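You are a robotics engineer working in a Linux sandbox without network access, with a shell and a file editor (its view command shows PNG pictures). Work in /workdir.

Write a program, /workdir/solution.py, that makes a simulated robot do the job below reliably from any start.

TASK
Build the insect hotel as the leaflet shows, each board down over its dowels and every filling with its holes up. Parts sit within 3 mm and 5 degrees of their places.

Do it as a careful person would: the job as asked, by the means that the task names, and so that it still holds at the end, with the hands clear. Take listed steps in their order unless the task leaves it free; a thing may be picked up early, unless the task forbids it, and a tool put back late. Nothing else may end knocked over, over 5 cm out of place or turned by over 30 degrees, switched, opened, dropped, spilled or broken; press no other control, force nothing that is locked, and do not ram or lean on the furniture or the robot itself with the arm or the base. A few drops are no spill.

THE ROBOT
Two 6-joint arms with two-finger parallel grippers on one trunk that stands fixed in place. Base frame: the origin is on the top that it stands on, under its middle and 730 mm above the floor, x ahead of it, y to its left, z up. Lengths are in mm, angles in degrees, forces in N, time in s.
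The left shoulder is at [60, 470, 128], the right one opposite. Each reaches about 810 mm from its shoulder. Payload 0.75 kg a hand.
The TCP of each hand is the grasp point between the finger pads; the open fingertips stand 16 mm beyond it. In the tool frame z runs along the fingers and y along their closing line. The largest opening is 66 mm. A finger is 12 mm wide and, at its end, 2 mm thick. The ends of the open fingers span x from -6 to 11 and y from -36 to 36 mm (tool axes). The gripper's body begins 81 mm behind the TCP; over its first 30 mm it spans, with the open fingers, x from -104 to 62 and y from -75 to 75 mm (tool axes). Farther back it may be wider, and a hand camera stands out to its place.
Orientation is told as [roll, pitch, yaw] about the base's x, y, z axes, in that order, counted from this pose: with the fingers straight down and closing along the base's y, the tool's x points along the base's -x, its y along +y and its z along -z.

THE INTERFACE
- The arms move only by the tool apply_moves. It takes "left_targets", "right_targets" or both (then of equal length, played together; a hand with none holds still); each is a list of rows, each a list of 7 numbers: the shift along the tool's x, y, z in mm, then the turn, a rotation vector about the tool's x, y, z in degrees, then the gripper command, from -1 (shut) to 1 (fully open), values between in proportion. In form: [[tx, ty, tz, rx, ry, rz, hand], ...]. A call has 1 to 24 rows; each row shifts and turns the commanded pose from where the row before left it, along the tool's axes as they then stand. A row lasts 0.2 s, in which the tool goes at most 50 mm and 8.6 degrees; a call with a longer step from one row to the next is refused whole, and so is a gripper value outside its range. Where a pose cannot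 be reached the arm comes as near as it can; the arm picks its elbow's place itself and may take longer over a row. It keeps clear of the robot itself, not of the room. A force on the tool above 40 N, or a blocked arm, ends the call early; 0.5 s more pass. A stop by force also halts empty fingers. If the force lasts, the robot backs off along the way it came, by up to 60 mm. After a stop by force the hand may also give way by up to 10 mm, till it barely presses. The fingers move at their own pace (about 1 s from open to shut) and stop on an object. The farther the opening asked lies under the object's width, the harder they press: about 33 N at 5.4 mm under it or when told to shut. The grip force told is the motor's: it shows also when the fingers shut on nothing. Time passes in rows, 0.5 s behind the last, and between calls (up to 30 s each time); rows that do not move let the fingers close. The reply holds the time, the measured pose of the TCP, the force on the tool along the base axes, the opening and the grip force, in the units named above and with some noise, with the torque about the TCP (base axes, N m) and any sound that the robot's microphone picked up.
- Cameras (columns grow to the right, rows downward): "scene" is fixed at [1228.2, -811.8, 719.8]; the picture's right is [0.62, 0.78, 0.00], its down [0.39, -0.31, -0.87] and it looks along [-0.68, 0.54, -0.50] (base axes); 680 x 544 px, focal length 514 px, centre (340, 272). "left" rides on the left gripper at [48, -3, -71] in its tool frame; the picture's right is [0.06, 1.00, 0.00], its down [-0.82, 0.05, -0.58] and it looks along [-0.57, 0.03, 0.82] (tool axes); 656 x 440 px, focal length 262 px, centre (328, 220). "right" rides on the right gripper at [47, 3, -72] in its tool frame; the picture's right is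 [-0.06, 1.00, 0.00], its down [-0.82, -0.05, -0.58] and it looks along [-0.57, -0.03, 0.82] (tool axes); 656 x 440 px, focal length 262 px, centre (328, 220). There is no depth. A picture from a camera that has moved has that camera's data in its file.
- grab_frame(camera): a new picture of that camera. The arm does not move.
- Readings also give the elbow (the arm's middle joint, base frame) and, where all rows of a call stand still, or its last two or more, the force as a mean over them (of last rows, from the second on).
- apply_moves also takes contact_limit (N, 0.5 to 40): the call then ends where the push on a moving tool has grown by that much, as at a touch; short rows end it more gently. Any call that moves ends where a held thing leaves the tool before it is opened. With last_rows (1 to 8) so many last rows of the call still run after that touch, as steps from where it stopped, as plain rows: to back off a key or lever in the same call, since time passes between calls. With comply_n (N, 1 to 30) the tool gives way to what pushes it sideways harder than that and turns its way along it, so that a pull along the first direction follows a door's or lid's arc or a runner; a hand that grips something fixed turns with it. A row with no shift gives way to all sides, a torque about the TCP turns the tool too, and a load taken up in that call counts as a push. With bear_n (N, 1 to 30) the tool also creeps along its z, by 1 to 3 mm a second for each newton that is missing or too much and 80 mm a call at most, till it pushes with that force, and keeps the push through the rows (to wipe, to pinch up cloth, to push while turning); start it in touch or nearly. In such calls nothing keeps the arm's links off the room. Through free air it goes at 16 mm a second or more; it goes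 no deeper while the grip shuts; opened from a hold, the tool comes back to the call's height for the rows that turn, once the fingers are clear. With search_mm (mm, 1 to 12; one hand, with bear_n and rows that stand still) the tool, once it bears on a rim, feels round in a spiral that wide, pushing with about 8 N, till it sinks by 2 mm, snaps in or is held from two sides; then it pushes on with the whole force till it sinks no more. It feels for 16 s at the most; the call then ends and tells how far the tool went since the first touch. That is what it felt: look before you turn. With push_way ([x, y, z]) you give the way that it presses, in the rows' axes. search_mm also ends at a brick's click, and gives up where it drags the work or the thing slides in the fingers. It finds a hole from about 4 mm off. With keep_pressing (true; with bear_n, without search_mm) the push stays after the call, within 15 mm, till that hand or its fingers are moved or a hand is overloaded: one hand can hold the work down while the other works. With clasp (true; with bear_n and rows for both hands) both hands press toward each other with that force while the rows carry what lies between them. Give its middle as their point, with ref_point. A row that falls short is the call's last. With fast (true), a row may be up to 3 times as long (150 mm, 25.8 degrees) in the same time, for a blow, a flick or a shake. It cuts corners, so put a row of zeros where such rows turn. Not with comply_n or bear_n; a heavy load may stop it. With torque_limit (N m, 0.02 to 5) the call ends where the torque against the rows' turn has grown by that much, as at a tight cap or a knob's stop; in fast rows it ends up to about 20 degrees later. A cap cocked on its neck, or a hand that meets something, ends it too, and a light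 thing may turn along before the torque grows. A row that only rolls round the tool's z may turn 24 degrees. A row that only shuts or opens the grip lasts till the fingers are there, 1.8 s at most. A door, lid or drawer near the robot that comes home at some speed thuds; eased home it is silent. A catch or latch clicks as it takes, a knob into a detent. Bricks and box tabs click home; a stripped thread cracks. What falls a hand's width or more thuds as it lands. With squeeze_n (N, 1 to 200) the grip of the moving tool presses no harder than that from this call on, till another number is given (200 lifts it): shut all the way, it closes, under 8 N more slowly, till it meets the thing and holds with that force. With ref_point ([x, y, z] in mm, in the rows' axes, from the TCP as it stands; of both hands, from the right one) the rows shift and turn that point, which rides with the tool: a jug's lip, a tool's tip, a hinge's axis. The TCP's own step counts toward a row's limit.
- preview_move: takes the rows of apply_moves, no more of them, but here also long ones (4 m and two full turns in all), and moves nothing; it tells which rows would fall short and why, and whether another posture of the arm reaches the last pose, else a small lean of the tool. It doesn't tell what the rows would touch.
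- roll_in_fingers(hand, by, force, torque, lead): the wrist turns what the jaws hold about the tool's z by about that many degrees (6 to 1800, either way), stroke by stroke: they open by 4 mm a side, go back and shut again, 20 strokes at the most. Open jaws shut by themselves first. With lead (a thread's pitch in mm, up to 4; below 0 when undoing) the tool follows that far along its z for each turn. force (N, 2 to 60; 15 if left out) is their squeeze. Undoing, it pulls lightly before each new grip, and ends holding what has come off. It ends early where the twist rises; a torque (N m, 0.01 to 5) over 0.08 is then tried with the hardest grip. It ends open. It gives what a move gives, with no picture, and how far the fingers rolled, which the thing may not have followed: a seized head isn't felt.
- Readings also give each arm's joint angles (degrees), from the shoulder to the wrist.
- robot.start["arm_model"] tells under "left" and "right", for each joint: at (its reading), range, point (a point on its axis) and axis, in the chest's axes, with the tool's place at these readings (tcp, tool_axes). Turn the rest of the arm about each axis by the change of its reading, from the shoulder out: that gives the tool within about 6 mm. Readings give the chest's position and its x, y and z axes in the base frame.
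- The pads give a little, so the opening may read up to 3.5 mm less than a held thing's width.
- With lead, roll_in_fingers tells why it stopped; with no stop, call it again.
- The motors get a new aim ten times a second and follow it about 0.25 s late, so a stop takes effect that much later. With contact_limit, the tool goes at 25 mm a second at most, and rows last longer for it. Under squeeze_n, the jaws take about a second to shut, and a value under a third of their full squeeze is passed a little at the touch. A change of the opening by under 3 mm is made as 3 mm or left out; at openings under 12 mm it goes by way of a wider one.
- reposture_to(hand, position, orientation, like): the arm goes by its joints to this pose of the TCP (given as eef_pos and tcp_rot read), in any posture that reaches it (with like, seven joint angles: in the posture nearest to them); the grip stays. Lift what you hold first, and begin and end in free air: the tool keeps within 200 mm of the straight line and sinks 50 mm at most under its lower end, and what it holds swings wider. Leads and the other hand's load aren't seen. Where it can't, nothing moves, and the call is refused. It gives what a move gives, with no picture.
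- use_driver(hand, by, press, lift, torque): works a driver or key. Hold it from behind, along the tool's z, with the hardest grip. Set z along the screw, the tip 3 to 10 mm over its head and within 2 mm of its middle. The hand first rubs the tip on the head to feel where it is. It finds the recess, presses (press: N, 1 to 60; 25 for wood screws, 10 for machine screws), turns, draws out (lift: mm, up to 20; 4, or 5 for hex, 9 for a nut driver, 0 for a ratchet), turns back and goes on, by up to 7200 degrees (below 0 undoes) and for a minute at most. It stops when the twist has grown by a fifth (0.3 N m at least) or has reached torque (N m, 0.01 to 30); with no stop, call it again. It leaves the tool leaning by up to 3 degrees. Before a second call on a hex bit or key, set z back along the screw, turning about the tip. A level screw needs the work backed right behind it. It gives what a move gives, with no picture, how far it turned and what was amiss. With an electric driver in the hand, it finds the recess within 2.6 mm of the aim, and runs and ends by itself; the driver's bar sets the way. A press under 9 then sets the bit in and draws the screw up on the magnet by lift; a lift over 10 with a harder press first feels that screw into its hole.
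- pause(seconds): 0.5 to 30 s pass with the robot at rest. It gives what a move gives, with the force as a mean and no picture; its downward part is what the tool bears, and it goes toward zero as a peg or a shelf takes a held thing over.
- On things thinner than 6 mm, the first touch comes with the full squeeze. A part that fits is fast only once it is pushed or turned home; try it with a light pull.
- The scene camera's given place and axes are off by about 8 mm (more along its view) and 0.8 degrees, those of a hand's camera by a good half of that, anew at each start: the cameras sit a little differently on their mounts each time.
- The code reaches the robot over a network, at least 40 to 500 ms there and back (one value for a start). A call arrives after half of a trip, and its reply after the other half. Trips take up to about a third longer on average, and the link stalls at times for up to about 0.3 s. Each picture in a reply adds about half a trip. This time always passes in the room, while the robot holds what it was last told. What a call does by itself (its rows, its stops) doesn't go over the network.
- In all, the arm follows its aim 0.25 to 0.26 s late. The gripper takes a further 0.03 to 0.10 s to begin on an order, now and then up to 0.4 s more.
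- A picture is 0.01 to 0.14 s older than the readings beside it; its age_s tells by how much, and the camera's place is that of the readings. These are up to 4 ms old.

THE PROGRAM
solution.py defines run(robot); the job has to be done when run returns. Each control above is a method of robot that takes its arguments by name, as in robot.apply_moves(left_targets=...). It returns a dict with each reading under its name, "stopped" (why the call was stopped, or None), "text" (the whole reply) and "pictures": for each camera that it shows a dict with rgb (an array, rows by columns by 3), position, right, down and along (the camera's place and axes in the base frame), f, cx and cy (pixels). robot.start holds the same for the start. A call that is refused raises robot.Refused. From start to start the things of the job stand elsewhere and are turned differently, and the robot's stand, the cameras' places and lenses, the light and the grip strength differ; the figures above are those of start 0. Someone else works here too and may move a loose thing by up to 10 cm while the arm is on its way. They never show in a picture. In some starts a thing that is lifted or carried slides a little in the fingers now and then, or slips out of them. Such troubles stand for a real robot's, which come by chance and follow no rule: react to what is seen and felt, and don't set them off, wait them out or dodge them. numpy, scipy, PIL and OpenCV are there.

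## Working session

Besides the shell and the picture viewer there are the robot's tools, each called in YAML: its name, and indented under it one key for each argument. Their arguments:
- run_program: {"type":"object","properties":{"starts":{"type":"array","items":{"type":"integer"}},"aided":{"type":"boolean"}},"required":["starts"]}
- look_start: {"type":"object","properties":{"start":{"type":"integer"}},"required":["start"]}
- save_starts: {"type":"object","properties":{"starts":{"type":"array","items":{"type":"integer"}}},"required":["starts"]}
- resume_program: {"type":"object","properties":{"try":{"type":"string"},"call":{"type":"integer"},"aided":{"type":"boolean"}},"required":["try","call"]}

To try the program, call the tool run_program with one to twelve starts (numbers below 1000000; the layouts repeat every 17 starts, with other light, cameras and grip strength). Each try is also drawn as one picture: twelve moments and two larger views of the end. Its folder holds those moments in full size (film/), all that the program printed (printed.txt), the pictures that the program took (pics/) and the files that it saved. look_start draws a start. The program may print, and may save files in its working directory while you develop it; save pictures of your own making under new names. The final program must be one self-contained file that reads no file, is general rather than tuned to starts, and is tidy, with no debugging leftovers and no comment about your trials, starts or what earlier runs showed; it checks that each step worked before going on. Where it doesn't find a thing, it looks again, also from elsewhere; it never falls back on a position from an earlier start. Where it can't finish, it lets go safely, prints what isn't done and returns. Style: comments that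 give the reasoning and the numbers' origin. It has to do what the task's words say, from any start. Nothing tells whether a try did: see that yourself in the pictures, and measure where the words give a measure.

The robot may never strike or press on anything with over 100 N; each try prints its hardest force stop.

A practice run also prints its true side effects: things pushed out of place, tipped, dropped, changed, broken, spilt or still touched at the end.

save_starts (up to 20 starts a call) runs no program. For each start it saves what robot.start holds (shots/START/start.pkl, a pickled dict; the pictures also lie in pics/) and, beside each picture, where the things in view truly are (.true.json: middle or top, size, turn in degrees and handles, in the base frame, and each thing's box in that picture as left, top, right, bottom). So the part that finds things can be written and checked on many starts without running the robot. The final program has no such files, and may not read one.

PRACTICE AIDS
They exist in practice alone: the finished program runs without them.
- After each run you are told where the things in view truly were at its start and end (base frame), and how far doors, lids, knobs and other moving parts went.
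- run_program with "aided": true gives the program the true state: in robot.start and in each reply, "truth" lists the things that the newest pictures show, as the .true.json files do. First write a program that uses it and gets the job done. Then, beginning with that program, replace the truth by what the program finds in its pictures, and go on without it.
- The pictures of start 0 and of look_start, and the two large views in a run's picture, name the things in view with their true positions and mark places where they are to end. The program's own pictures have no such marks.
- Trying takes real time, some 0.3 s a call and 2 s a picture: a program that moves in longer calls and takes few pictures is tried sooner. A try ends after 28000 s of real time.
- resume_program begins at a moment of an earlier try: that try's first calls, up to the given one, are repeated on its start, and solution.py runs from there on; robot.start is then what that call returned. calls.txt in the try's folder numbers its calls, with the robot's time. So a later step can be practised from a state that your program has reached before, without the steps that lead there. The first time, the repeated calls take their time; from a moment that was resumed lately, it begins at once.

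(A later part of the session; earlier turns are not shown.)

run_program:
  starts: [204,206,213,214,215,216,217,220,210,205,208,219]

```text
start 204: the program ran to its end; ended at 1500 s after 848 calls; force stops 0; side effects: none; picture: runs/038_start204/film.png
truly, at the start (base frame, mm): hotel back board middle [498.0, 23.0, 12.0], turned -178.0 degrees; hotel side board middle [574.0, -310.0, 37.0], turned 88.0 degrees; hotel side board middle [407.0, -306.0, 37.0], turned 88.0 degrees; hotel cross board middle [490.0, -308.0, 37.0], turned 88.0 degrees; hotel cross board middle [658.0, -312.0, 37.0], turned 88.0 degrees; hotel divider middle [596.0, -179.0, 37.0], turned 88.0 degrees; hotel divider middle [486.0, -176.0, 37.0], turned 88.0 degrees; hotel ceiling board middle [532.0, -309.0, 37.0], turned 88.0 degrees; long roof board middle [449.0, -307.0, 41.0], turned 88.0 degrees; short roof board middle [616.0, -311.0, 41.0], turned 88.0 degrees; drilled nest block middle [592.0, 225.0, 34.0], turned 143.0 degrees; drilled nest block middle [543.0, 420.0, 34.0], turned -45.0 degrees; clay nest brick middle [513.0, 322.0, 34.0], turned -79.0 degrees; clay nest brick middle [687.0, 423.0, 13.0], turned -86.0 degrees; reed bundle middle [399.0, 432.0, 34.0], turned 131.0 degrees; reed bundle middle [509.0, 209.0, 34.0], turned 33.0 degrees
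truly, at the end (base frame, mm): hotel back board middle [418.0, 10.0, 12.0], turned -163.0 degrees; hotel side board middle [467.0, 78.0, 40.0], turned 107.0 degrees; hotel side board middle [340.0, 40.0, 40.0], turned -73.0 degrees; hotel cross board middle [386.0, 116.0, 40.0], turned 17.0 degrees; hotel cross board middle [406.0, 52.0, 40.0], turned 17.0 degrees; hotel divider middle [415.0, 21.0, 40.0], turned 107.0 degrees; hotel divider middle [396.0, 84.0, 40.0], turned -74.0 degrees; hotel ceiling board middle [425.0, -11.0, 40.0], turned 17.0 degrees; long roof board middle [477.0, -42.0, 44.0], turned 62.0 degrees; short roof board middle [393.0, -63.0, 44.0], turned 152.0 degrees; drilled nest block middle [383.0, 11.0, 37.0], turned 107.0 degrees; drilled nest block middle [428.0, 94.0, 37.0], turned -73.0 degrees; clay nest brick middle [451.0, 17.0, 37.0], turned -163.0 degrees; clay nest brick middle [442.0, 42.0, 37.0], turned -163.0 degrees; reed bundle middle [357.0, 58.0, 37.0], turned 69.0 degrees; reed bundle middle [373.0, 92.0, 37.0], turned 20.0 degrees
found 18 {} 2
END 18 [] calls 848 cpu 164

start 206: the program ran to its end; ended at 777 s after 290 calls; force stops 0; side effects: ih leaflet is still touched; picture: runs/038_start206/film.png
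truly, at the start (base frame, mm): hotel back board middle [369.0, 51.0, 12.0], turned -49.0 degrees; hotel side board middle [198.0, -256.0, 37.0], turned 39.0 degrees; hotel side board middle [92.0, -126.0, 37.0], turned 39.0 degrees; hotel cross board middle [145.0, -191.0, 37.0], turned 39.0 degrees; hotel cross board middle [251.0, -321.0, 37.0], turned 39.0 degrees; hotel divider middle [312.0, -187.0, 37.0], turned 39.0 degrees; hotel divider middle [242.0, -101.0, 37.0], turned 39.0 degrees; hotel ceiling board middle [171.0, -224.0, 37.0], turned 39.0 degrees; long roof board middle [118.0, -159.0, 41.0], turned 39.0 degrees; short roof board middle [225.0, -289.0, 41.0], turned 39.0 degrees; drilled nest block middle [664.0, 65.0, 31.0], turned 88.0 degrees; drilled nest block middle [684.0, 277.0, 34.0], turned 162.0 degrees; clay nest brick middle [722.0, 216.0, 34.0], turned 46.0 degrees; clay nest brick middle [546.0, 301.0, 34.0], turned 130.0 degrees; reed bundle middle [686.0, 165.0, 34.0], turned -79.0 degrees; reed bundle middle [563.0, 16.0, 25.0], turned 170.0 degrees
truly, at the end (base frame, mm): hotel back board middle [378.0, -13.0, 12.0], turned -130.0 degrees; hotel side board middle [297.0, -30.0, 40.0], turned 140.0 degrees; hotel side board middle [382.0, 71.0, 40.0], turned -41.0 degrees; hotel cross board middle [294.0, 59.0, 40.0], turned 50.0 degrees; hotel cross board middle [251.0, -321.0, 37.0], turned 39.0 degrees; hotel divider middle [312.0, -187.0, 37.0], turned 39.0 degrees; hotel divider middle [242.0, -101.0, 37.0], turned 39.0 degrees; hotel ceiling board middle [171.0, -224.0, 37.0], turned 39.0 degrees; long roof board middle [118.0, -159.0, 41.0], turned 39.0 degrees; short roof board middle [225.0, -289.0, 41.0], turned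 39.0 degrees; drilled nest block middle [664.0, 65.0, 31.0], turned 88.0 degrees; drilled nest block middle [684.0, 277.0, 34.0], turned 162.0 degrees; clay nest brick middle [722.0, 216.0, 34.0], turned 46.0 degrees; clay nest brick middle [546.0, 301.0, 34.0], turned 130.0 degrees; reed bundle middle [686.0, 165.0, 34.0], turned -79.0 degrees; reed bundle middle [563.0, 16.0, 25.0], turned 170.0 degrees
found 18 {} 2
Setback with 3 parts built in: the cross is a side [176]
STIR cross [219]
Setback with 3 parts built in: the left arm stopped: stopped in row 11 (left hand): the arm was blocked (upper arm on something outside); the commanded pose is now the measured one [224]
Setback with 3 parts built in: the left arm stopped: stopped in row 3 (left hand): the arm was blocked (upper arm on something outside); the commanded pose is now the measured one [228]
STIR cross [230]
Setback with 3 parts built in: the left arm stopped: stopped in row 12 (left hand): the arm was blocked (upper arm on something outside); the commanded pose is now the measured one [235]
STIR cross [239]
Setback with 3 parts built in: the left arm stopped: stopped in row 13 (left hand): the arm was blocked (upper arm on something outside); the commanded pose is now the measured one [244]
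STIR cross [249]
Setback with 3 parts built in: the left arm stopped: stopped in row 11 (left hand): the arm was blocked (upper arm on something outside); the commanded pose is now the measured one [254]
STIR cross [259]
Setback with 3 parts built in: the left arm stopped: stopped in row 22 (left hand): the arm was blocked (upper arm on something outside); the commanded pose is now the measured one [264]
STIR cross [268]
Setback with 3 parts built in: the left arm stopped: stopped in row 12 (left hand): the arm was blocked (upper arm on something outside); the commanded pose is now the measured one [273]
STIR cross [278]
Setback with 3 parts built in: the left arm stopped: stopped in row 12 (left hand): the arm was blocked (upper arm on something outside); the commanded pose is now the measured one [283]
Setback with 3 parts built in: the left arm stopped: stopped in row 1 (left hand): the arm was blocked (upper arm on something outside); the commanded pose is now the measured one [284]
Setback with 3 parts built in: the left arm stopped: stopped in row 16 (left hand): the arm was blocked (upper arm on something outside); the commanded pose is now the measured one [287]
Setback with 3 parts built in: the left arm stopped: out of reach [288]
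Setback with 3 parts built in: the left arm stopped: out of reach [289]
Setback with 3 parts built in: the left arm stopped: out of reach [290]
HALT 3

start 213: the program ran to its end; ended at 2263 s after 1281 calls; force stops 0; side effects: none; picture: runs/038_start213/film.png
truly, at the start (base frame, mm): hotel back board middle [510.0, -11.0, 12.0], turned 90.0 degrees; hotel side board middle [621.0, -346.0, 37.0], turned 94.0 degrees; hotel side board middle [453.0, -357.0, 37.0], turned 94.0 degrees; hotel cross board middle [537.0, -351.0, 37.0], turned 94.0 degrees; hotel cross board middle [705.0, -341.0, 37.0], turned 94.0 degrees; hotel divider middle [631.0, -213.0, 37.0], turned 94.0 degrees; hotel divider middle [521.0, -220.0, 37.0], turned 94.0 degrees; hotel ceiling board middle [579.0, -349.0, 37.0], turned 94.0 degrees; long roof board middle [495.0, -354.0, 41.0], turned 94.0 degrees; short roof board middle [663.0, -344.0, 41.0], turned 94.0 degrees; drilled nest block middle [683.0, 157.0, 34.0], turned -96.0 degrees; drilled nest block middle [556.0, 370.0, 34.0], turned 19.0 degrees; clay nest brick middle [479.0, 389.0, 34.0], turned 60.0 degrees; clay nest brick middle [428.0, 261.0, 32.0], turned 23.0 degrees; reed bundle middle [658.0, 275.0, 34.0], turned 93.0 degrees; reed bundle middle [594.0, 211.0, 34.0], turned -53.0 degrees
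truly, at the end (base frame, mm): hotel back board middle [452.0, 27.0, 12.0], turned 53.0 degrees; hotel side board middle [453.0, -57.0, 40.0], turned -37.0 degrees; hotel side board middle [532.0, 49.0, 40.0], turned -37.0 degrees; hotel cross board middle [541.0, -39.0, 40.0], turned 53.0 degrees; hotel cross board middle [488.0, 0.0, 40.0], turned 53.0 degrees; hotel divider middle [461.0, 20.0, 40.0], turned 143.0 degrees; hotel divider middle [514.0, -20.0, 40.0], turned 144.0 degrees; hotel ceiling board middle [435.0, 39.0, 40.0], turned 53.0 degrees; long roof board middle [374.0, 33.0, 44.0], turned 98.0 degrees; short roof board middle [429.0, 101.0, 44.0], turned 9.0 degrees; drilled nest block middle [494.0, -47.0, 37.0], turned -127.0 degrees; drilled nest block middle [480.0, 47.0, 37.0], turned -37.0 degrees; clay nest brick middle [452.0, -14.0, 37.0], turned 53.0 degrees; clay nest brick middle [430.0, 1.0, 37.0], turned 53.0 degrees; reed bundle middle [537.0, -14.0, 37.0], turned 65.0 degrees; reed bundle middle [552.0, 7.0, 37.0], turned -68.0 degrees
found 18 {} 2
Setback with 5 parts built in: the divider does not go in [575]
END 18 [] calls 1281 cpu 214

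start 214: the program ran to its end; ended at 1756 s after 872 calls; force stops 0; side effects: none; picture: runs/038_start214/film.png
truly, at the start (base frame, mm): hotel back board middle [581.0, -27.0, 12.0], turned 62.0 degrees; hotel side board middle [621.0, -368.0, 37.0], turned 93.0 degrees; hotel side board middle [453.0, -376.0, 37.0], turned 93.0 degrees; hotel cross board middle [537.0, -372.0, 37.0], turned 93.0 degrees; hotel cross board middle [705.0, -363.0, 37.0], turned 93.0 degrees; hotel divider middle [632.0, -235.0, 37.0], turned 93.0 degrees; hotel divider middle [522.0, -240.0, 37.0], turned 93.0 degrees; hotel ceiling board middle [579.0, -370.0, 37.0], turned 93.0 degrees; long roof board middle [495.0, -374.0, 41.0], turned 93.0 degrees; short roof board middle [663.0, -365.0, 41.0], turned 93.0 degrees; drilled nest block middle [558.0, 215.0, 34.0], turned 103.0 degrees; drilled nest block middle [570.0, 363.0, 34.0], turned 94.0 degrees; clay nest brick middle [681.0, 351.0, 34.0], turned -66.0 degrees; clay nest brick middle [421.0, 282.0, 30.0], turned 169.0 degrees; reed bundle middle [472.0, 328.0, 34.0], turned 84.0 degrees; reed bundle middle [729.0, 181.0, 25.0], turned 141.0 degrees
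truly, at the end (base frame, mm): hotel back board middle [510.0, -16.0, 12.0], turned 130.0 degrees; hotel side board middle [506.0, 67.0, 40.0], turned -140.0 degrees; hotel side board middle [592.0, -34.0, 40.0], turned 40.0 degrees; hotel cross board middle [594.0, 55.0, 40.0], turned 130.0 degrees; hotel cross board middle [544.0, 13.0, 40.0], turned 131.0 degrees; hotel divider middle [519.0, -9.0, 40.0], turned -139.0 degrees; hotel divider middle [570.0, 34.0, 40.0], turned -139.0 degrees; hotel ceiling board middle [494.0, -30.0, 40.0], turned 130.0 degrees; long roof board middle [486.0, -91.0, 44.0], turned 176.0 degrees; short roof board middle [433.0, -22.0, 44.0], turned 85.0 degrees; drilled nest block middle [591.0, 8.0, 37.0], turned 130.0 degrees; drilled nest block middle [497.0, 16.0, 37.0], turned 41.0 degrees; clay nest brick middle [550.0, -25.0, 37.0], turned -49.0 degrees; clay nest brick middle [531.0, -42.0, 37.0], turned -49.0 degrees; reed bundle middle [568.0, 58.0, 37.0], turned 73.0 degrees; reed bundle middle [528.0, 61.0, 37.0], turned 147.0 degrees
found 18 {} 2
END 18 [] calls 872 cpu 153

start 215: the program ran to its end; ended at 4202 s after 882 calls; force stops 0; side effects: none; picture: runs/038_start215/film.png
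truly, at the start (base frame, mm): hotel back board middle [401.0, -26.0, 12.0], turned 50.0 degrees; hotel side board middle [198.0, -255.0, 37.0], turned 44.0 degrees; hotel side board middle [81.0, -134.0, 37.0], turned 44.0 degrees; hotel cross board middle [140.0, -195.0, 37.0], turned 44.0 degrees; hotel cross board middle [256.0, -315.0, 37.0], turned 44.0 degrees; hotel divider middle [305.0, -176.0, 37.0], turned 44.0 degrees; hotel divider middle [229.0, -97.0, 37.0], turned 44.0 degrees; hotel ceiling board middle [169.0, -225.0, 37.0], turned 44.0 degrees; long roof board middle [110.0, -165.0, 41.0], turned 44.0 degrees; short roof board middle [227.0, -285.0, 41.0], turned 44.0 degrees; drilled nest block middle [619.0, 121.0, 34.0], turned 114.0 degrees; drilled nest block middle [662.0, 277.0, 34.0], turned 91.0 degrees; clay nest brick middle [722.0, 229.0, 34.0], turned 48.0 degrees; clay nest brick middle [495.0, 320.0, 32.0], turned -69.0 degrees; reed bundle middle [730.0, 135.0, 13.0], turned -133.0 degrees; reed bundle middle [534.0, 125.0, 34.0], turned 153.0 degrees
truly, at the end (base frame, mm): hotel back board middle [418.0, -62.0, 12.0], turned 67.0 degrees; hotel side board middle [491.0, -21.0, 40.0], turned -23.0 degrees; hotel side board middle [440.0, -143.0, 40.0], turned -23.0 degrees; hotel cross board middle [520.0, -105.0, 40.0], turned 67.0 degrees; hotel cross board middle [256.0, -315.0, 37.0], turned 44.0 degrees; hotel divider middle [305.0, -176.0, 37.0], turned 44.0 degrees; hotel divider middle [229.0, -97.0, 37.0], turned 44.0 degrees; hotel ceiling board middle [169.0, -225.0, 37.0], turned 44.0 degrees; long roof board middle [110.0, -165.0, 41.0], turned 44.0 degrees; short roof board middle [227.0, -285.0, 41.0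], turned 44.0 degrees; drilled nest block middle [619.0, 121.0, 34.0], turned 114.0 degrees; drilled nest block middle [662.0, 277.0, 34.0], turned 91.0 degrees; clay nest brick middle [722.0, 229.0, 34.0], turned 48.0 degrees; clay nest brick middle [495.0, 320.0, 32.0], turned -69.0 degrees; reed bundle middle [730.0, 135.0, 13.0], turned -133.0 degrees; reed bundle middle [534.0, 125.0, 34.0], turned 153.0 degrees
found 18 {} 2
Setback with 0 parts built in: the right arm stopped: stopped in row 3 (right hand): the held thing left the tool; the commanded pose is now the measured one [61]
Setback with 0 parts built in: the right arm stopped: stopped in row 3 (right hand): the held thing left the tool; the commanded pose is now the measured one [76]
Setback with 3 parts built in: the cross is a side [236]
STIR cross [275]
Setback with 3 parts built in: the left arm stopped: stopped in row 18 (left hand): the arm was blocked (upper arm on something outside); the commanded pose is now the measured one [280]
STIR cross [285]
Setback with 3 parts built in: the left arm stopped: stopped in row 16 (left hand): the arm was blocked (upper arm on something outside); the commanded pose is now the measured one [291]
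STIR cross [296]
Setback with 3 parts built in: the left arm stopped: stopped in row 20 (left hand): the arm was blocked (upper arm on something outside); the commanded pose is now the measured one [301]
STIR cross [306]
Setback with 3 parts built in: no cross is to be found [568]
Setback with 3 parts built in: no cross is to be found [807]
HALT 3

start 216: the program ran to its end; ended at 1403 s after 778 calls; force stops 0; side effects: none; picture: runs/038_start216/film.png
truly, at the start (base frame, mm): hotel back board middle [523.0, -50.0, 12.0], turned 85.0 degrees; hotel side board middle [613.0, -353.0, 37.0], turned 91.0 degrees; hotel side board middle [445.0, -356.0, 37.0], turned 91.0 degrees; hotel cross board middle [529.0, -354.0, 37.0], turned 91.0 degrees; hotel cross board middle [697.0, -351.0, 37.0], turned 91.0 degrees; hotel divider middle [629.0, -221.0, 37.0], turned 91.0 degrees; hotel divider middle [519.0, -222.0, 37.0], turned 91.0 degrees; hotel ceiling board middle [571.0, -354.0, 37.0], turned 91.0 degrees; long roof board middle [487.0, -355.0, 41.0], turned 91.0 degrees; short roof board middle [655.0, -352.0, 41.0], turned 91.0 degrees; drilled nest block middle [529.0, 167.0, 34.0], turned -13.0 degrees; drilled nest block middle [542.0, 382.0, 34.0], turned -51.0 degrees; clay nest brick middle [678.0, 260.0, 34.0], turned 44.0 degrees; clay nest brick middle [471.0, 300.0, 34.0], turned 62.0 degrees; reed bundle middle [612.0, 399.0, 34.0], turned 150.0 degrees; reed bundle middle [728.0, 135.0, 25.0], turned -78.0 degrees
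truly, at the end (base frame, mm): hotel back board middle [463.0, -25.0, 12.0], turned 123.0 degrees; hotel side board middle [542.0, -53.0, 40.0], turned 33.0 degrees; hotel side board middle [469.0, 57.0, 40.0], turned -147.0 degrees; hotel cross board middle [556.0, 36.0, 40.0], turned 123.0 degrees; hotel cross board middle [501.0, 0.0, 40.0], turned 124.0 degrees; hotel divider middle [473.0, -19.0, 40.0], turned 34.0 degrees; hotel divider middle [528.0, 18.0, 40.0], turned 34.0 degrees; hotel ceiling board middle [445.0, -37.0, 40.0], turned 123.0 degrees; long roof board middle [430.0, -97.0, 44.0], turned -12.0 degrees; short roof board middle [386.0, -21.0, 44.0], turned 78.0 degrees; drilled nest block middle [547.0, -11.0, 37.0], turned 33.0 degrees; drilled nest block middle [454.0, 8.0, 37.0], turned -57.0 degrees; clay nest brick middle [479.0, -54.0, 37.0], turned -57.0 degrees; clay nest brick middle [502.0, -40.0, 37.0], turned 124.0 degrees; reed bundle middle [507.0, 26.0, 37.0], turned 127.0 degrees; reed bundle middle [514.0, 65.0, 37.0], turned -153.0 degrees
found 18 {} 2
Setback with 15 parts built in: the reeds needs another grip [637]
END 18 [] calls 778 cpu 155

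start 217: the program ran to its end; ended at 1704 s after 876 calls; force stops 0; side effects: none; picture: runs/038_start217/film.png
truly, at the start (base frame, mm): hotel back board middle [355.0, 24.0, 12.0], turned 39.0 degrees; hotel side board middle [165.0, -275.0, 37.0], turned 44.0 degrees; hotel side board middle [47.0, -155.0, 37.0], turned 44.0 degrees; hotel cross board middle [106.0, -215.0, 37.0], turned 44.0 degrees; hotel cross board middle [224.0, -335.0, 37.0], turned 44.0 degrees; hotel divider middle [271.0, -195.0, 37.0], turned 44.0 degrees; hotel divider middle [194.0, -117.0, 37.0], turned 44.0 degrees; hotel ceiling board middle [135.0, -245.0, 37.0], turned 44.0 degrees; long roof board middle [76.0, -185.0, 41.0], turned 44.0 degrees; short roof board middle [194.0, -305.0, 41.0], turned 44.0 degrees; drilled nest block middle [582.0, 27.0, 32.0], turned 104.0 degrees; drilled nest block middle [663.0, 322.0, 34.0], turned 78.0 degrees; clay nest brick middle [713.0, 192.0, 34.0], turned 124.0 degrees; clay nest brick middle [518.0, 301.0, 34.0], turned 136.0 degrees; reed bundle middle [693.0, 85.0, 13.0], turned 45.0 degrees; reed bundle middle [513.0, 168.0, 34.0], turned -43.0 degrees
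truly, at the end (base frame, mm): hotel back board middle [313.0, -24.0, 12.0], turned 37.0 degrees; hotel side board middle [397.0, -25.0, 40.0], turned -53.0 degrees; hotel side board middle [292.0, -105.0, 40.0], turned 127.0 degrees; hotel cross board middle [381.0, -112.0, 40.0], turned 37.0 degrees; hotel cross board middle [341.0, -60.0, 40.0], turned -142.0 degrees; hotel divider middle [361.0, -87.0, 40.0], turned 128.0 degrees; hotel divider middle [321.0, -34.0, 40.0], turned 127.0 degrees; hotel ceiling board middle [301.0, -7.0, 40.0], turned 37.0 degrees; long roof board middle [239.0, 3.0, 44.0], turned 82.0 degrees; short roof board middle [312.0, 53.0, 44.0], turned 173.0 degrees; drilled nest block middle [347.0, -13.0, 37.0], turned 128.0 degrees; drilled nest block middle [334.0, -107.0, 37.0], turned 37.0 degrees; clay nest brick middle [287.0, -43.0, 37.0], turned 38.0 degrees; clay nest brick middle [303.0, -64.0, 37.0], turned 38.0 degrees; reed bundle middle [388.0, -49.0, 37.0], turned -113.0 degrees; reed bundle middle [384.0, -86.0, 37.0], turned -83.0 degrees
found 18 {} 2
Setback with 15 parts built in: the reeds needs another grip [649]
END 18 [] calls 876 cpu 165

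start 220: the program ran to its end; ended at 2003 s after 1018 calls; force stops 0; side effects: none; picture: runs/038_start220/film.png
truly, at the start (base frame, mm): hotel back board middle [461.0, -55.0, 12.0], turned 88.0 degrees; hotel side board middle [573.0, -388.0, 37.0], turned 86.0 degrees; hotel side board middle [405.0, -376.0, 37.0], turned 86.0 degrees; hotel cross board middle [489.0, -382.0, 37.0], turned 86.0 degrees; hotel cross board middle [657.0, -394.0, 37.0], turned 86.0 degrees; hotel divider middle [600.0, -257.0, 37.0], turned 86.0 degrees; hotel divider middle [490.0, -250.0, 37.0], turned 86.0 degrees; hotel ceiling board middle [531.0, -385.0, 37.0], turned 86.0 degrees; long roof board middle [447.0, -379.0, 41.0], turned 86.0 degrees; short roof board middle [615.0, -391.0, 41.0], turned 86.0 degrees; drilled nest block middle [611.0, 83.0, 32.0], turned 9.0 degrees; drilled nest block middle [546.0, 230.0, 34.0], turned -90.0 degrees; clay nest brick middle [633.0, 285.0, 34.0], turned -43.0 degrees; clay nest brick middle [499.0, 312.0, 34.0], turned 84.0 degrees; reed bundle middle [608.0, 225.0, 34.0], turned 93.0 degrees; reed bundle middle [686.0, 148.0, 13.0], turned -94.0 degrees
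truly, at the end (base frame, mm): hotel back board middle [437.0, -53.0, 12.0], turned 113.0 degrees; hotel side board middle [459.0, 28.0, 40.0], turned 23.0 degrees; hotel side board middle [509.0, -94.0, 40.0], turned 23.0 degrees; hotel cross board middle [539.0, -10.0, 40.0], turned 112.0 degrees; hotel cross board middle [479.0, -35.0, 40.0], turned 113.0 degrees; hotel divider middle [447.0, -48.0, 40.0], turned 23.0 degrees; hotel divider middle [509.0, -23.0, 40.0], turned 22.0 degrees; hotel ceiling board middle [417.0, -61.0, 40.0], turned 113.0 degrees; long roof board middle [391.0, -117.0, 44.0], turned -22.0 degrees; short roof board middle [361.0, -34.0, 44.0], turned 68.0 degrees; drilled nest block middle [434.0, -18.0, 37.0], turned 23.0 degrees; drilled nest block middle [522.0, -53.0, 37.0], turned -157.0 degrees; clay nest brick middle [447.0, -83.0, 37.0], turned -67.0 degrees; clay nest brick middle [472.0, -73.0, 37.0], turned 113.0 degrees; reed bundle middle [515.0, 0.0, 37.0], turned 79.0 degrees; reed bundle middle [480.0, 15.0, 37.0], turned -12.0 degrees
found 18 {} 2
Setback with 8 parts built in: the right arm stopped: stopped in row 6 (right hand): the held thing left the tool; the commanded pose is now the measured one [414]
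Setback with 9 parts built in: the left arm does not reach [551]
Setback with 11 parts built in: the left arm does not reach [681]
END 18 [] calls 1018 cpu 161

start 210: the program ran to its end; ended at 1967 s after 1026 calls; force stops 0; side effects: none; picture: runs/038_start210/film.png
truly, at the start (base frame, mm): hotel back board middle [537.0, -46.0, 12.0], turned 93.0 degrees; hotel side board middle [612.0, -358.0, 37.0], turned 89.0 degrees; hotel side board middle [444.0, -354.0, 37.0], turned 89.0 degrees; hotel cross board middle [528.0, -356.0, 37.0], turned 89.0 degrees; hotel cross board middle [696.0, -360.0, 37.0], turned 89.0 degrees; hotel divider middle [633.0, -226.0, 37.0], turned 89.0 degrees; hotel divider middle [523.0, -224.0, 37.0], turned 89.0 degrees; hotel ceiling board middle [570.0, -357.0, 37.0], turned 89.0 degrees; long roof board middle [486.0, -355.0, 41.0], turned 89.0 degrees; short roof board middle [654.0, -359.0, 41.0], turned 89.0 degrees; drilled nest block middle [705.0, 124.0, 30.0], turned 108.0 degrees; drilled nest block middle [624.0, 388.0, 34.0], turned 143.0 degrees; clay nest brick middle [495.0, 387.0, 34.0], turned -155.0 degrees; clay nest brick middle [490.0, 262.0, 34.0], turned 126.0 degrees; reed bundle middle [408.0, 360.0, 13.0], turned -94.0 degrees; reed bundle middle [563.0, 105.0, 25.0], turned -142.0 degrees
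truly, at the end (base frame, mm): hotel back board middle [481.0, -8.0, 12.0], turned 116.0 degrees; hotel side board middle [556.0, -45.0, 40.0], turned 26.0 degrees; hotel side board middle [498.0, 74.0, 40.0], turned -154.0 degrees; hotel cross board middle [581.0, 41.0, 40.0], turned 116.0 degrees; hotel cross board middle [521.0, 12.0, 40.0], turned 116.0 degrees; hotel divider middle [491.0, -3.0, 40.0], turned -154.0 degrees; hotel divider middle [551.0, 26.0, 40.0], turned -154.0 degrees; hotel ceiling board middle [462.0, -17.0, 40.0], turned 116.0 degrees; long roof board middle [439.0, -74.0, 44.0], turned 161.0 degrees; short roof board middle [405.0, 6.0, 44.0], turned 70.0 degrees; drilled nest block middle [566.0, -4.0, 37.0], turned -64.0 degrees; drilled nest block middle [477.0, 27.0, 37.0], turned 26.0 degrees; clay nest brick middle [495.0, -38.0, 37.0], turned 116.0 degrees; clay nest brick middle [518.0, -26.0, 37.0], turned -64.0 degrees; reed bundle middle [554.0, 49.0, 37.0], turned 114.0 degrees; reed bundle middle [530.0, 37.0, 37.0], turned 113.0 degrees
found 18 {} 2
END 18 [] calls 1026 cpu 286

start 205: the program ran to its end; ended at 1726 s after 816 calls; force stops 0; side effects: none; picture: runs/038_start205/film.png
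truly, at the start (base frame, mm): hotel back board middle [515.0, -78.0, 12.0], turned 85.0 degrees; hotel side board middle [573.0, -426.0, 37.0], turned 88.0 degrees; hotel side board middle [405.0, -420.0, 37.0], turned 88.0 degrees; hotel cross board middle [489.0, -423.0, 37.0], turned 88.0 degrees; hotel cross board middle [657.0, -429.0, 37.0], turned 88.0 degrees; hotel divider middle [596.0, -294.0, 37.0], turned 88.0 degrees; hotel divider middle [486.0, -290.0, 37.0], turned 88.0 degrees; hotel ceiling board middle [531.0, -424.0, 37.0], turned 88.0 degrees; long roof board middle [447.0, -421.0, 41.0], turned 88.0 degrees; short roof board middle [615.0, -427.0, 41.0], turned 88.0 degrees; drilled nest block middle [538.0, 75.0, 31.0], turned 101.0 degrees; drilled nest block middle [542.0, 331.0, 34.0], turned 97.0 degrees; clay nest brick middle [646.0, 347.0, 34.0], turned -156.0 degrees; clay nest brick middle [623.0, 264.0, 34.0], turned 150.0 degrees; reed bundle middle [352.0, 261.0, 13.0], turned -83.0 degrees; reed bundle middle [546.0, 160.0, 34.0], turned -97.0 degrees
truly, at the end (base frame, mm): hotel back board middle [394.0, -60.0, 12.0], turned 113.0 degrees; hotel side board middle [467.0, -100.0, 40.0], turned 23.0 degrees; hotel side board middle [415.0, 21.0, 40.0], turned 23.0 degrees; hotel cross board middle [496.0, -16.0, 40.0], turned 113.0 degrees; hotel cross board middle [435.0, -42.0, 40.0], turned 114.0 degrees; hotel divider middle [405.0, -55.0, 40.0], turned 24.0 degrees; hotel divider middle [466.0, -29.0, 40.0], turned 23.0 degrees; hotel ceiling board middle [374.0, -68.0, 40.0], turned 113.0 degrees; long roof board middle [350.0, -124.0, 44.0], turned -22.0 degrees; short roof board middle [318.0, -42.0, 44.0],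 turned 68.0 degrees; drilled nest block middle [479.0, -60.0, 37.0], turned 113.0 degrees; drilled nest block middle [391.0, -25.0, 37.0], turned 23.0 degrees; clay nest brick middle [405.0, -91.0, 37.0], turned 114.0 degrees; clay nest brick middle [429.0, -81.0, 37.0], turned 113.0 degrees; reed bundle middle [434.0, 8.0, 37.0], turned -116.0 degrees; reed bundle middle [470.0, -6.0, 37.0], turned -112.0 degrees
found 18 {} 2
Setback with 15 parts built in: the reeds needs another grip [636]
END 18 [] calls 816 cpu 146

start 208: the program ran to its end; ended at 2021 s after 1035 calls; force stops 0; side effects: none; picture: runs/038_start208/film.png
truly, at the start (base frame, mm): hotel back board middle [403.0, -2.0, 12.0], turned -29.0 degrees; hotel side board middle [179.0, -266.0, 37.0], turned 43.0 degrees; hotel side board middle [65.0, -144.0, 37.0], turned 43.0 degrees; hotel cross board middle [122.0, -205.0, 37.0], turned 43.0 degrees; hotel cross board middle [237.0, -327.0, 37.0], turned 43.0 degrees; hotel divider middle [288.0, -189.0, 37.0], turned 43.0 degrees; hotel divider middle [213.0, -109.0, 37.0], turned 43.0 degrees; hotel ceiling board middle [151.0, -235.0, 37.0], turned 43.0 degrees; long roof board middle [93.0, -174.0, 41.0], turned 43.0 degrees; short roof board middle [208.0, -297.0, 41.0], turned 43.0 degrees; drilled nest block middle [657.0, 74.0, 34.0], turned -133.0 degrees; drilled nest block middle [674.0, 321.0, 34.0], turned -83.0 degrees; clay nest brick middle [715.0, 226.0, 34.0], turned -70.0 degrees; clay nest brick middle [574.0, 317.0, 34.0], turned -96.0 degrees; reed bundle middle [704.0, 140.0, 34.0], turned -177.0 degrees; reed bundle middle [541.0, 163.0, 34.0], turned -175.0 degrees
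truly, at the end (base frame, mm): hotel back board middle [399.0, -58.0, 12.0], turned -126.0 degrees; hotel side board middle [319.0, -82.0, 40.0], turned 144.0 degrees; hotel side board middle [396.0, 26.0, 40.0], turned -36.0 degrees; hotel cross board middle [310.0, 7.0, 40.0], turned 54.0 degrees; hotel cross board middle [363.0, -32.0, 40.0], turned 54.0 degrees; hotel divider middle [336.0, -13.0, 40.0], turned 144.0 degrees; hotel divider middle [390.0, -51.0, 40.0], turned 144.0 degrees; hotel ceiling board middle [417.0, -70.0, 40.0], turned 54.0 degrees; long roof board middle [478.0, -63.0, 44.0], turned 99.0 degrees; short roof board middle [423.0, -132.0, 44.0], turned 9.0 degrees; drilled nest block middle [356.0, 15.0, 37.0], turned 144.0 degrees; drilled nest block middle [370.0, -78.0, 37.0], turned -126.0 degrees; clay nest brick middle [398.0, -17.0, 37.0], turned -126.0 degrees; clay nest brick middle [419.0, -31.0, 37.0], turned -126.0 degrees; reed bundle middle [315.0, -22.0, 37.0], turned 131.0 degrees; reed bundle middle [320.0, -59.0, 37.0], turned 150.0 degrees
found 18 {} 2
Setback with 16 parts built in: a finger came down on something at the reeds [742]
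Setback with 17 parts built in: the log does not show where it was [782]
Setback with 17 parts built in: the left arm does not reach [805]
Setback with 17 parts built in: the left arm does not reach [836]
Setback with 17 parts built in: the left arm does not reach [863]
Setback with 17 parts built in: the left arm does not reach [892]
Setback with 17 parts built in: the left arm does not reach [920]
END 18 [] calls 1035 cpu 177

start 219: the program ran to its end; ended at 1619 s after 887 calls; force stops 0; side effects: none; picture: runs/038_start219/film.png
truly, at the start (base frame, mm): hotel back board middle [542.0, 34.0, 12.0], turned -9.0 degrees; hotel side board middle [575.0, -319.0, 37.0], turned 93.0 degrees; hotel side board middle [408.0, -329.0, 37.0], turned 93.0 degrees; hotel cross board middle [491.0, -324.0, 37.0], turned 93.0 degrees; hotel cross board middle [659.0, -314.0, 37.0], turned 93.0 degrees; hotel divider middle [586.0, -186.0, 37.0], turned 93.0 degrees; hotel divider middle [476.0, -193.0, 37.0], turned 93.0 degrees; hotel ceiling board middle [533.0, -322.0, 37.0], turned 93.0 degrees; long roof board middle [450.0, -326.0, 41.0], turned 93.0 degrees; short roof board middle [617.0, -317.0, 41.0], turned 93.0 degrees; drilled nest block middle [608.0, 259.0, 34.0], turned -3.0 degrees; drilled nest block middle [617.0, 373.0, 34.0], turned 15.0 degrees; clay nest brick middle [380.0, 296.0, 32.0], turned -40.0 degrees; clay nest brick middle [448.0, 493.0, 13.0], turned 1.0 degrees; reed bundle middle [357.0, 470.0, 13.0], turned -98.0 degrees; reed bundle middle [520.0, 237.0, 34.0], turned 89.0 degrees
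truly, at the end (base frame, mm): hotel back board middle [413.0, 70.0, 12.0], turned 42.0 degrees; hotel side board middle [398.0, -12.0, 40.0], turned 132.0 degrees; hotel side board middle [496.0, 76.0, 40.0], turned 132.0 degrees; hotel cross board middle [487.0, -12.0, 40.0], turned 42.0 degrees; hotel cross board middle [443.0, 37.0, 40.0], turned 42.0 degrees; hotel divider middle [421.0, 62.0, 40.0], turned 132.0 degrees; hotel divider middle [465.0, 12.0, 40.0], turned 132.0 degrees; hotel ceiling board middle [398.0, 86.0, 40.0], turned 42.0 degrees; long roof board middle [337.0, 92.0, 44.0], turned 87.0 degrees; short roof board middle [405.0, 147.0, 44.0], turned -3.0 degrees; drilled nest block middle [440.0, -11.0, 37.0], turned -48.0 degrees; drilled nest block middle [445.0, 85.0, 37.0], turned -48.0 degrees; clay nest brick middle [405.0, 29.0, 37.0], turned 42.0 degrees; clay nest brick middle [387.0, 50.0, 37.0], turned 42.0 degrees; reed bundle middle [470.0, 35.0, 37.0], turned -35.0 degrees; reed bundle middle [510.0, 33.0, 37.0], turned 52.0 degrees
found 18 {} 2
Setback with 3 parts built in: the right arm stopped: stopped in row 9 (right hand): the held thing left the tool; the commanded pose is now the measured one [209]
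Setback with 6 parts built in: the right arm stopped: stopped in row 9 (right hand): the held thing left the tool; the commanded pose is now the measured one [368]
END 18 [] calls 887 cpu 227
```

```bash
cd /workdir; grep -n -B8 -A22 "the cross is a side" runs/038_start206/log.txt | cut -c1-230; grep -n -B6 -A3 "the cross is a side" runs/038_start215/log.txt | cut -c1-230
```

```text
213-[174 362s] fit 0174_9 hotel [-0.8  1.9 -0.1  0.5 -0.   0.2] 582 0.63
214-[174 362s] fit 0174_0 cross [-0.   0.2 -0.4 -0.3  0.2  0. ] 252 1.0
215-[174 362s] RESULT check cross [-0.   0.2 -0.4 -0.3  0.2  0. ] -0.2 1.0
216-[174 362s] CHECKPOINT 174
217-[174 362s] STEP advance 3
218-[174 362s] TAKE cross [ 245.8 -318.     6.9] [-0.  0.  1.] grip 219 [-25.   0.  40.] way [ 0.1  0.1 -1. ] skew 0 fam 3
219-[175 367s] r travel 11 [ 222. -335.  161.] err [-3.  -0.9  4.2  1.8 -0.3 -0.3] dq [ -83 -183   47  130   -6  -75] F [3.4 3.4 3.3] op 22.4 
220-[176 367s] fit 0176_1 cross [-0.1  1.   2.4  0.1  0.2  0. ] 126 1.0
221:[176 367s] >> Setback with 3 parts built in: the cross is a side
222-[176 367s] CHECKPOINT 176
223-[177 369s] r rise 2 [ 221. -336.  190.] err [-0.8 -0.9  0.1 -0.   0.5 -0.1] dq [-38   8  -9  34  47 -29] F [ 0.   1.2 -3.8] op 22.4 
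224-[178 373s] r travel 11 [307. -27. 206.] err [  1.2   1.6 -12.1  -1.8   0.2   0. ] dq [ 24 166 -50 -71  46   4] F [ -5.3 -11.   -5.5] op 66.0 
225-[180 380s] r travel 9 [  80. -217.  275.] err [-2.4 -1.5  4.1  1.4 -0.4  0.2] dq [  78 -111   15  -34  -44   59] F [0.1 6.1 3.7] op 66.0 
226-[182 383s] r travel 7 [ 267. -318.  268.] err [ 2.3 -1.3 -2.7 -0.4  1.2  0. ] dq [-87  93 -28  44  57 -84] F [-4.1 -2.3 -3. ] op 66.0 
227-[184 386s] r travel 7 [ 294. -160.  268.] err [ 2.6  2.3 -3.1 -1.1 -0.5 -0.1] dq [  45   97  -65 -108   21   40] F [-2.9 -6.3 -4.2] op 66.0 
228-[186 391s] r travel 14 [ 197. -114.  273.] err [-3.7 -3.5  1.9  0.2 -0.1  0.3] dq [  33 -102   96   -1  -14    2] F [3.1 5.9 2. ] op 66.0 
229-[187 391s] fit 0187_2 mat [0.2 2.9 0.2 0.  0.  0.5] 294 0.5
230-[187 391s] fit 0187_3 mat [ 1.6 -2.2  0.  -0.  -0.  -0.7] 253 0.74
231-[188 403s] r travel 7 [ 138. -329.  273.] err [-1.2 -0.7  1.9  1.4 -0.5 -0.2] dq [  -7 -112   26   27  -63   20] F [2.2 3.  3.7] op 66.0 
232-[190 407s] r travel 8 [277. -89. 259.] err [  6.5   2.6 -11.7  -1.5   0.3  -0. ] dq [-35 183 -43 -51  -1 -45] F [-5.  -8.9 -6.6] op 66.0 
233-[191 407s] fit 0191_4 mat [-1.3 -0.7  0.3 -0.  -0.  -0.5] 480 0.45
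234-[191 407s] fit 0191_5 mat [ 0.1  0.1  0.1 -0.  -0.   0.1] 446 0.74
235-[192 432s] r travel 11 [ 109. -113.  275.] err [-5.3  1.9  3.9  0.6 -0.3  0.2] dq [101 -10 -64 -25  11  82] F [0.9 8.2 4.3] op 66.0 
236-[195 438s] r travel 22 [ 331. -242.  275.] err [-1.3 -4.9  4.   1.3 -0.2 -0.3] dq [ -95 -137   87   87  -49  -53] F [-2.  -0.7 -0.8] op 66.0 
237-[196 438s] fit 0196_6 mat [-0.   0.4  0.1 -0.  -0.   0.1] 572 0.45
238-[196 438s] fit 0196_7 mat [ 0.   0.   0.1 -0.  -0.   0. ] 483 0.73
239-[198 476s] r travel 23 [ 234. -182.  191.] err [ 2.1  1.3 -5.1 -1.  -0.2  0.2] dq [ 20 105 -19 -67  -6   8] F [3.7 6.2 1.6] op 66.0 
240-[201 483s] r travel 24 [ 211. -176.  197.] err [-1.1 -0.   0.9  0.3  0.7  0. ] dq [-28  -9  -6  75  19 -39] F [ 2.7  3.  -0.5] op 66.0 
241-[202 483s] fit 0202_8 mat [ 0.2 -0.6  0.2 -0.  -0.  -0.1] 698 0.49
242-[202 483s] fit 0202_9 mat [-0.1 -0.   0.  -0.  -0.   0. ] 484 0.72
243-[202 483s] SEARCHED 179 [ 236.6 -152.5    0. ] {'cross': 1}
279-[234 428s] RESULT check cross [-0.1 -0.1 -0.5 -0.   0.1  0.1] -0.4 0.94
280-[234 428s] CHECKPOINT 234
281-[234 428s] STEP advance 3
282-[234 428s] TAKE cross [ 254.6 -316.     5. ] [-0. -0.  1.] grip 219 [-25.   0.  40.] way [ 0.1  0.1 -1. ] skew 0 fam 3
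283-[235 432s] r travel 10 [ 231. -333.  161.] err [-3.3  1.1  5.6  1.4 -1.2 -0.4] dq [  48 -196   37   32  -22   85] F [3.7 4.  2.9] op 23.4 
284-[236 432s] fit 0236_8 cross [-1.3  1.6  2.5 -0.   0.3 -0.2] 121 1.0
285:[236 432s] >> Setback with 3 parts built in: the cross is a side
286-[236 432s] CHECKPOINT 236
287-[237 433s] r rise 2 [ 232. -334.  191.] err [ 0.4 -0.7  1.1 -0.2  0.5 -0.1] dq [-34  35 -50  16  71 -27] F [ 0.4  1.1 -4. ] op 23.4 
288-[238 436s] r travel 10 [ 417. -127.  213.] err [  1.8   1.2 -10.1  -1.6   0.6  -0.1] dq [ 26 173 -95 -75  83  17] F [-9.2 -9.3 -5.8] op 65.8 
```

```bash
cd /workdir; sed -n 15,80p w/lib.py; cat w/show.py; ls runs/038_start206/ov | grep -E "^017[0-9]"; ls runs/038_start215/ov | grep -E "^023[0-9]"
```

```text
class Spy: pass
def loadck(p):
    import types
    class U(pickle.Unpickler):
        def find_class(s,m,n):
            return globals()[n] if n in globals() and not m.startswith(('numpy','scipy','builtins')) else super().find_class(m,n)
    return U(open(p,'rb')).load()
def runviews(d,job=None):
    S=pickle.load(open(d+'/shots.pk','rb'));P=sorted((f for f in glob.glob(d+'/pics/*.png') if 'scene' not in f and '/000_' not in f),key=lambda f:int(f.split('/')[-1].split('_')[0]))[-len(S):]
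    index={r[0]:(r,f) for r,f in zip(S,P)}
    class Lazy(dict):
        def __getitem__(s,n):
            (n,side,q,op,T,mount,bal),f=index[n]
            j=json.load(open(f[:-3]+'json'));pic=dict(rgb=np.array(Image.open(f).convert('RGB')),f=j.get('f',261.7),cx=328,cy=220)
            if job: a=getattr(job,side);T=a.pose_at(q);mount=a.mount;bal=a.balance
            v=View(pic,T@mount,bal)
            for hull in FINGER_HULLS:
                for p in both_fingers(hull,op): v.hide(place(T,p))
            v.side=side;v.tool=T;v.opening=op;v.q=q;return v
        def items(s): return [(n,s[n]) for n in index]
        def values(s): return [s[n] for n in index]
    return Lazy.fromkeys(index) if False else (lambda d:(d.update(dict.fromkeys(index)),d)[1])(Lazy())
def truth(s):
    L=json.load(open(f'/workdir/shots/{s%17}/pics/000_scene.true.json'));return L if isinstance(L,list) else L['things']
BW={'side':2,'cross':2,'divider':2,'ceiling':1,'long roof':1,'short roof':1};FW=dict(block=2,brick=2,reeds=4,log=1)
def tell(found,s):
    L=truth(s)
    for t in found:
        c=place(t.T,SIZES[t.kind][2]/2*Z);m=min(L,key=lambda l:norm(l['centre']-c));d=c-m['centre']
        print(f"  {t.kind:10s}",c.round(),'tilt',round(np.degrees(np.arccos(t.T[2,2]))),np.round(t.score,2),(m['name'],d.round().tolist(),m['tilt']) if norm(d)<30 else '-')
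LAY=[0,1,2,3,4,6,7,8,9,10,11,12,13,14,15,16]
def rundir(s): return f"/workdir/runs/{'014' if s<9 else '015'}_start{s}"
def layout(s): return loadck(sorted(glob.glob(rundir(s)+'/ck*.pk'))[-1])
def topdown(job,extra=(),sc=0.36):
    im=np.full((int(900*sc),int(1150*sc),3),235,'u1');px=lambda p:(np.c_[575-p[:,1],800-p[:,0]]*sc).round().astype('i4')
    col=lambda t:tuple(int(c) for c in (lambda g:(np.exp(g+t[0]),np.exp(g),np.exp(g-t[1])))(t[2]/0.3))
    for t in [*job.mats,job.leaflet,POST,job.hotel,*job.loose]:
        if t:
          for so in t.shape.solids: h=cv2.convexHull(px(place(t.T,so.points)));cv2.fillConvexPoly(im,h,col(so.tints[np.argmax(so.planes[:,2])]));cv2.polylines(im,[h],True,(0,0,0))
    for P,c in extra: cv2.polylines(im,[px(np.array(P))],True,c)
    for sh in SHOULDER.values(): cv2.circle(im,tuple(px(sh[None])[0]),int(100*sc),(0,0,0));cv2.circle(im,tuple(px(sh[None])[0]),int(575*sc),(150,150,255))
    return im
Thing.faint=False
_loadck=loadck
def loadck(p):
    job=_loadck(p)
    for t in [job.hotel,job.leaflet,*job.mats,*job.loose,*job.built]:
        if t and not hasattr(t.shape,'extent'): t.shape.extent=max([norm(s.points,axis=1).max() for s in t.shape.solids],default=0)
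    return job
import re
def datasets():
    more=[d for d in sorted(glob.glob('/workdir/runs/0[3-9]?_start*')) if 'STEP explore' in open(d+'/log.txt').read() and 'STEP bring_hotel' in open(d+'/log.txt').read()]
    return [(s,rundir(s)) for s in LAY]+[(int(d.split('start')[1]),d) for d in more]
def explored(d):
    """job after prepare (balance redone), rack views, tray views"""
    cks=sorted(glob.glob(d+'/ck*.pk'));L=open(d+'/log.txt').read()
    n0=int((re.search(r'\[(\d+) \S+ STEP explore',L) or re.search(r'>> \d+ \[(\d+),',L))[1]);m=re.search(r'\[(\d+) \S+ STEP bring_hotel',L);n1=int(m[1]) if m else 10**6
    job=loadck([c for c in cks if int(c[-7:-3])<=n1][-1]);V=runviews(d,job)
    for arm in (job.right,job.left):
        arm.old=arm.balance;arm.balance=colour_cast([V[n] for n in V if n<=n0 and V[n].side==arm.side],Thing(BARE,job.hotel.T))
    views=[V[n] for n in V if n0<n<=n1];job.todo=list(range(18))
    return job,[v for v in views if v.side=='right'],[v for v in views if v.side=='left']
def centre_of(t): return place(t.T,SIZES[t.kind][2]/2*Z)
GROUND=pickle.load(open('/workdir/w/ground.pk','rb'))
def tilt_of(t): return np.degrees(np.arccos(np.clip(t.T[2,2],-1,1)))
def same(t,g,tol=14): return g[0]==t.kind and norm((g[1]-centre_of(t))*[1,1,.6])<tol and abs(np.sin(np.radians(g[2]))-np.sin(np.radians(tilt_of(t))))<.4
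import sys,pickle,numpy as np,cv2
from PIL import Image
def load(f):
    if f.endswith('.pkl'):
        d=pickle.load(open(f,'rb')); return list(d['pictures'].values())[0]['rgb']
    return np.array(Image.open(f).convert('RGB'))
def tile(ims,cols=2,sc=1.0,out='/workdir/w/v.png',labels=None):
    ims=[cv2.resize(i,None,fx=sc,fy=sc,interpolation=cv2.INTER_CUBIC if sc>=1 else cv2.INTER_AREA) for i in ims]
    h=max(i.shape[0] for i in ims);w=max(i.shape[1] for i in ims)
    rows=(len(ims)+cols-1)//cols
    o=np.zeros((rows*h,cols*w,3),np.uint8)
    for k,i in enumerate(ims):
        i=i.copy()
        if labels: cv2.putText(i,str(labels[k]),(4,16),0,0.5,(255,255,0),1)
        o[k//cols*h:k//cols*h+i.shape[0],k%cols*w:k%cols*w+i.shape[1]]=i
    Image.fromarray(o).save(out)
if __name__=='__main__':
    cols=int(sys.argv[1]);sc=float(sys.argv[2]);F=sys.argv[3:]
    tile([load(f) for f in F],cols,sc,labels=[f.split('/')[-1] for f in F])
0174_0.jpg
0174_8.jpg
0174_9.jpg
0176_1.jpg
0234_5.jpg
0234_6.jpg
0234_7.jpg
0236_8.jpg
```

```bash
cd /workdir; python3 w/show.py 2 1 runs/038_start206/ov/0176_1.jpg runs/038_start215/ov/0236_8.jpg; sed -n 243,275p runs/038_start206/log.txt | cut -c1-230
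```

```text
[202 483s] SEARCHED 179 [ 236.6 -152.5    0. ] {'cross': 1}
[202 483s] CHECKPOINT 202
[202 483s] BELIEF [('block', [657.0, 69.0, 28.0], 10), ('reeds', [486.0, 340.0, 16.0], 89)]
[203 517s] r travel 13 [ 385. -561.  328.] err [ 1.8 -4.3 -3.6  0.7  0.9 -0.1] dq [-85 110 -57  41  56 -61] F [-6.9  2.  -5.9] op 66.0 
[204 520s] l travel 8 [505. 355. 264.] err [ 5.  -0.9 -4.3  1.1 -0.2  0. ] dq [-44 109 -85 117 -18 -14] F [-8.6  2.2 -4.9] op 66.0 
[206 523s] l travel 7 [393. 152. 266.] err [-2.2 -2.7 -1.6  0.6  0.5 -0.1] dq [-46  69 -78   9  84 -33] F [-5.8  6.1 -5.8] op 66.0 
[208 526s] l travel 9 [512. 229. 220.] err [ 2.1  3.2  1.3 -0.8 -0.1  0.3] dq [ 71 -17  21 -82 -30  49] F [ 8.8 -3.   2.5] op 66.0 
[210 531s] l travel 13 [517. 218. 219.] err [-1.8 -0.9 -0.2  1.  -0.1  0.1] dq [-57  20 -19 101  71 -49] F [-6.9  5.1 -2.8] op 66.0 
[211 531s] fit 0211_0 mat [ 1.8 -0.9 -0.   0.   0.   0. ] 73 0.95
[211 531s] fit 0211_1 mat [-1.7  2.6  0.4 -0.   0.   0.6] 312 0.5
[212 548s] l travel 8 [382. 291. 270.] err [-3.2  3.   1.5 -1.1 -0.  -0.4] dq [  68 -120  121  -96  -57   99] F [ 6.3 -3.2  1.5] op 66.0 
[214 551s] l travel 6 [550. 202. 216.] err [ 5.9 -2.  -2.9  0.5  0.   0.3] dq [  -8  167 -216   58   79  -33] F [-7.5  4.6 -2.6] op 66.0 
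[215 551s] fit 0215_2 mat [ 1.8 -1.  -0.   0.   0.   0. ] 88 0.94
[215 551s] fit 0215_3 mat [-0.  -0.   0.3 -0.   0.   0. ] 436 0.56
[216 584s] l travel 10 [544. 299. 239.] err [-1.   3.2 -0.3  0.   0.3  0.4] dq [ 31 -27  46  -7  12  -8] F [-8.3  4.2 -3.7] op 66.0 
[218 590s] l travel 19 [457. 164. 239.] err [-2.9 -2.3 -0.8  0.  -0.5 -0.7] dq [-47 -53  99  20 -76  46] F [ 9.4 -6.3  3.5] op 66.0 
[219 590s] fit 0219_4 mat [ 1.8  1.9 -0.  -0.   0.   0.1] 160 0.79
[219 590s] fit 0219_5 mat [ 0.3 -0.3  0.5 -0.  -0.  -0. ] 515 0.62
[219 590s] SEARCHED 202 [566.6 202.5   0. ] {}
[219 590s] CHECKPOINT 219
[219 590s] BELIEF [('block', [657.0, 69.0, 28.0], 9), ('cross', [729.0, 133.0, -3.0], 89), ('reeds', [486.0, 341.0, 15.0], 89)]
[219 590s] >> STIR cross
[220 614s] l travel 16 [512. 124. 128.] err [ 0.   1.7 -1.5  0.4 -0.   0.1] dq [  2   4  26  38  10 -18] F [ 0.5 -0.5  3. ] op 66.0 
[222 620s] l travel 16 [607. 286. 158.] err [ 1.2  0.8 -1.1 -1.   0.7 -0.1] dq [  52   61  -60 -135   76   60] F [-3.1  0.7  0.1] op 66.0 
[223 620s] fit 0223_6 cross [ 2.9  4.1  9.  -0.   2.4 -1.2] 66 0.82
[224 623s] TEXT stopped in row 11 (left hand): the arm was blocked (upper arm on something outside); the commanded pose is now the measured one ['the left upper arm leant on something, up to 43 N', 'hardest press of base, trunk or
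[224 623s] >> Setback with 3 parts built in: the left arm stopped: stopped in row 11 (left hand): the arm was blocked (upper arm on something outside); the commanded pose is now the measured one
[224 623s] CHECKPOINT 224
[225 624s] TEXT None ['the left upper arm leant on something, up to 21 N', 'stops so far: 1']
[226 625s] TEXT None ['the left upper arm leant on something, up to 18 N', 'stops so far: 1']
[226 625s] l grip 10.0 10.0
[227 627s] TEXT None ['the left upper arm leant on something, up to 40 N', 'hardest press of base, trunk or arm so far: 40 N', 'stops so far: 1']
[227 627s] l rise 4 [693. 186. 211.] err [-3.2 -1.  21.2 -0.4 -1.6 -0.4] dq [ -19 -171  -13    5   22   22] F [-16.1   6.6  -1.2] op 10.0 
```

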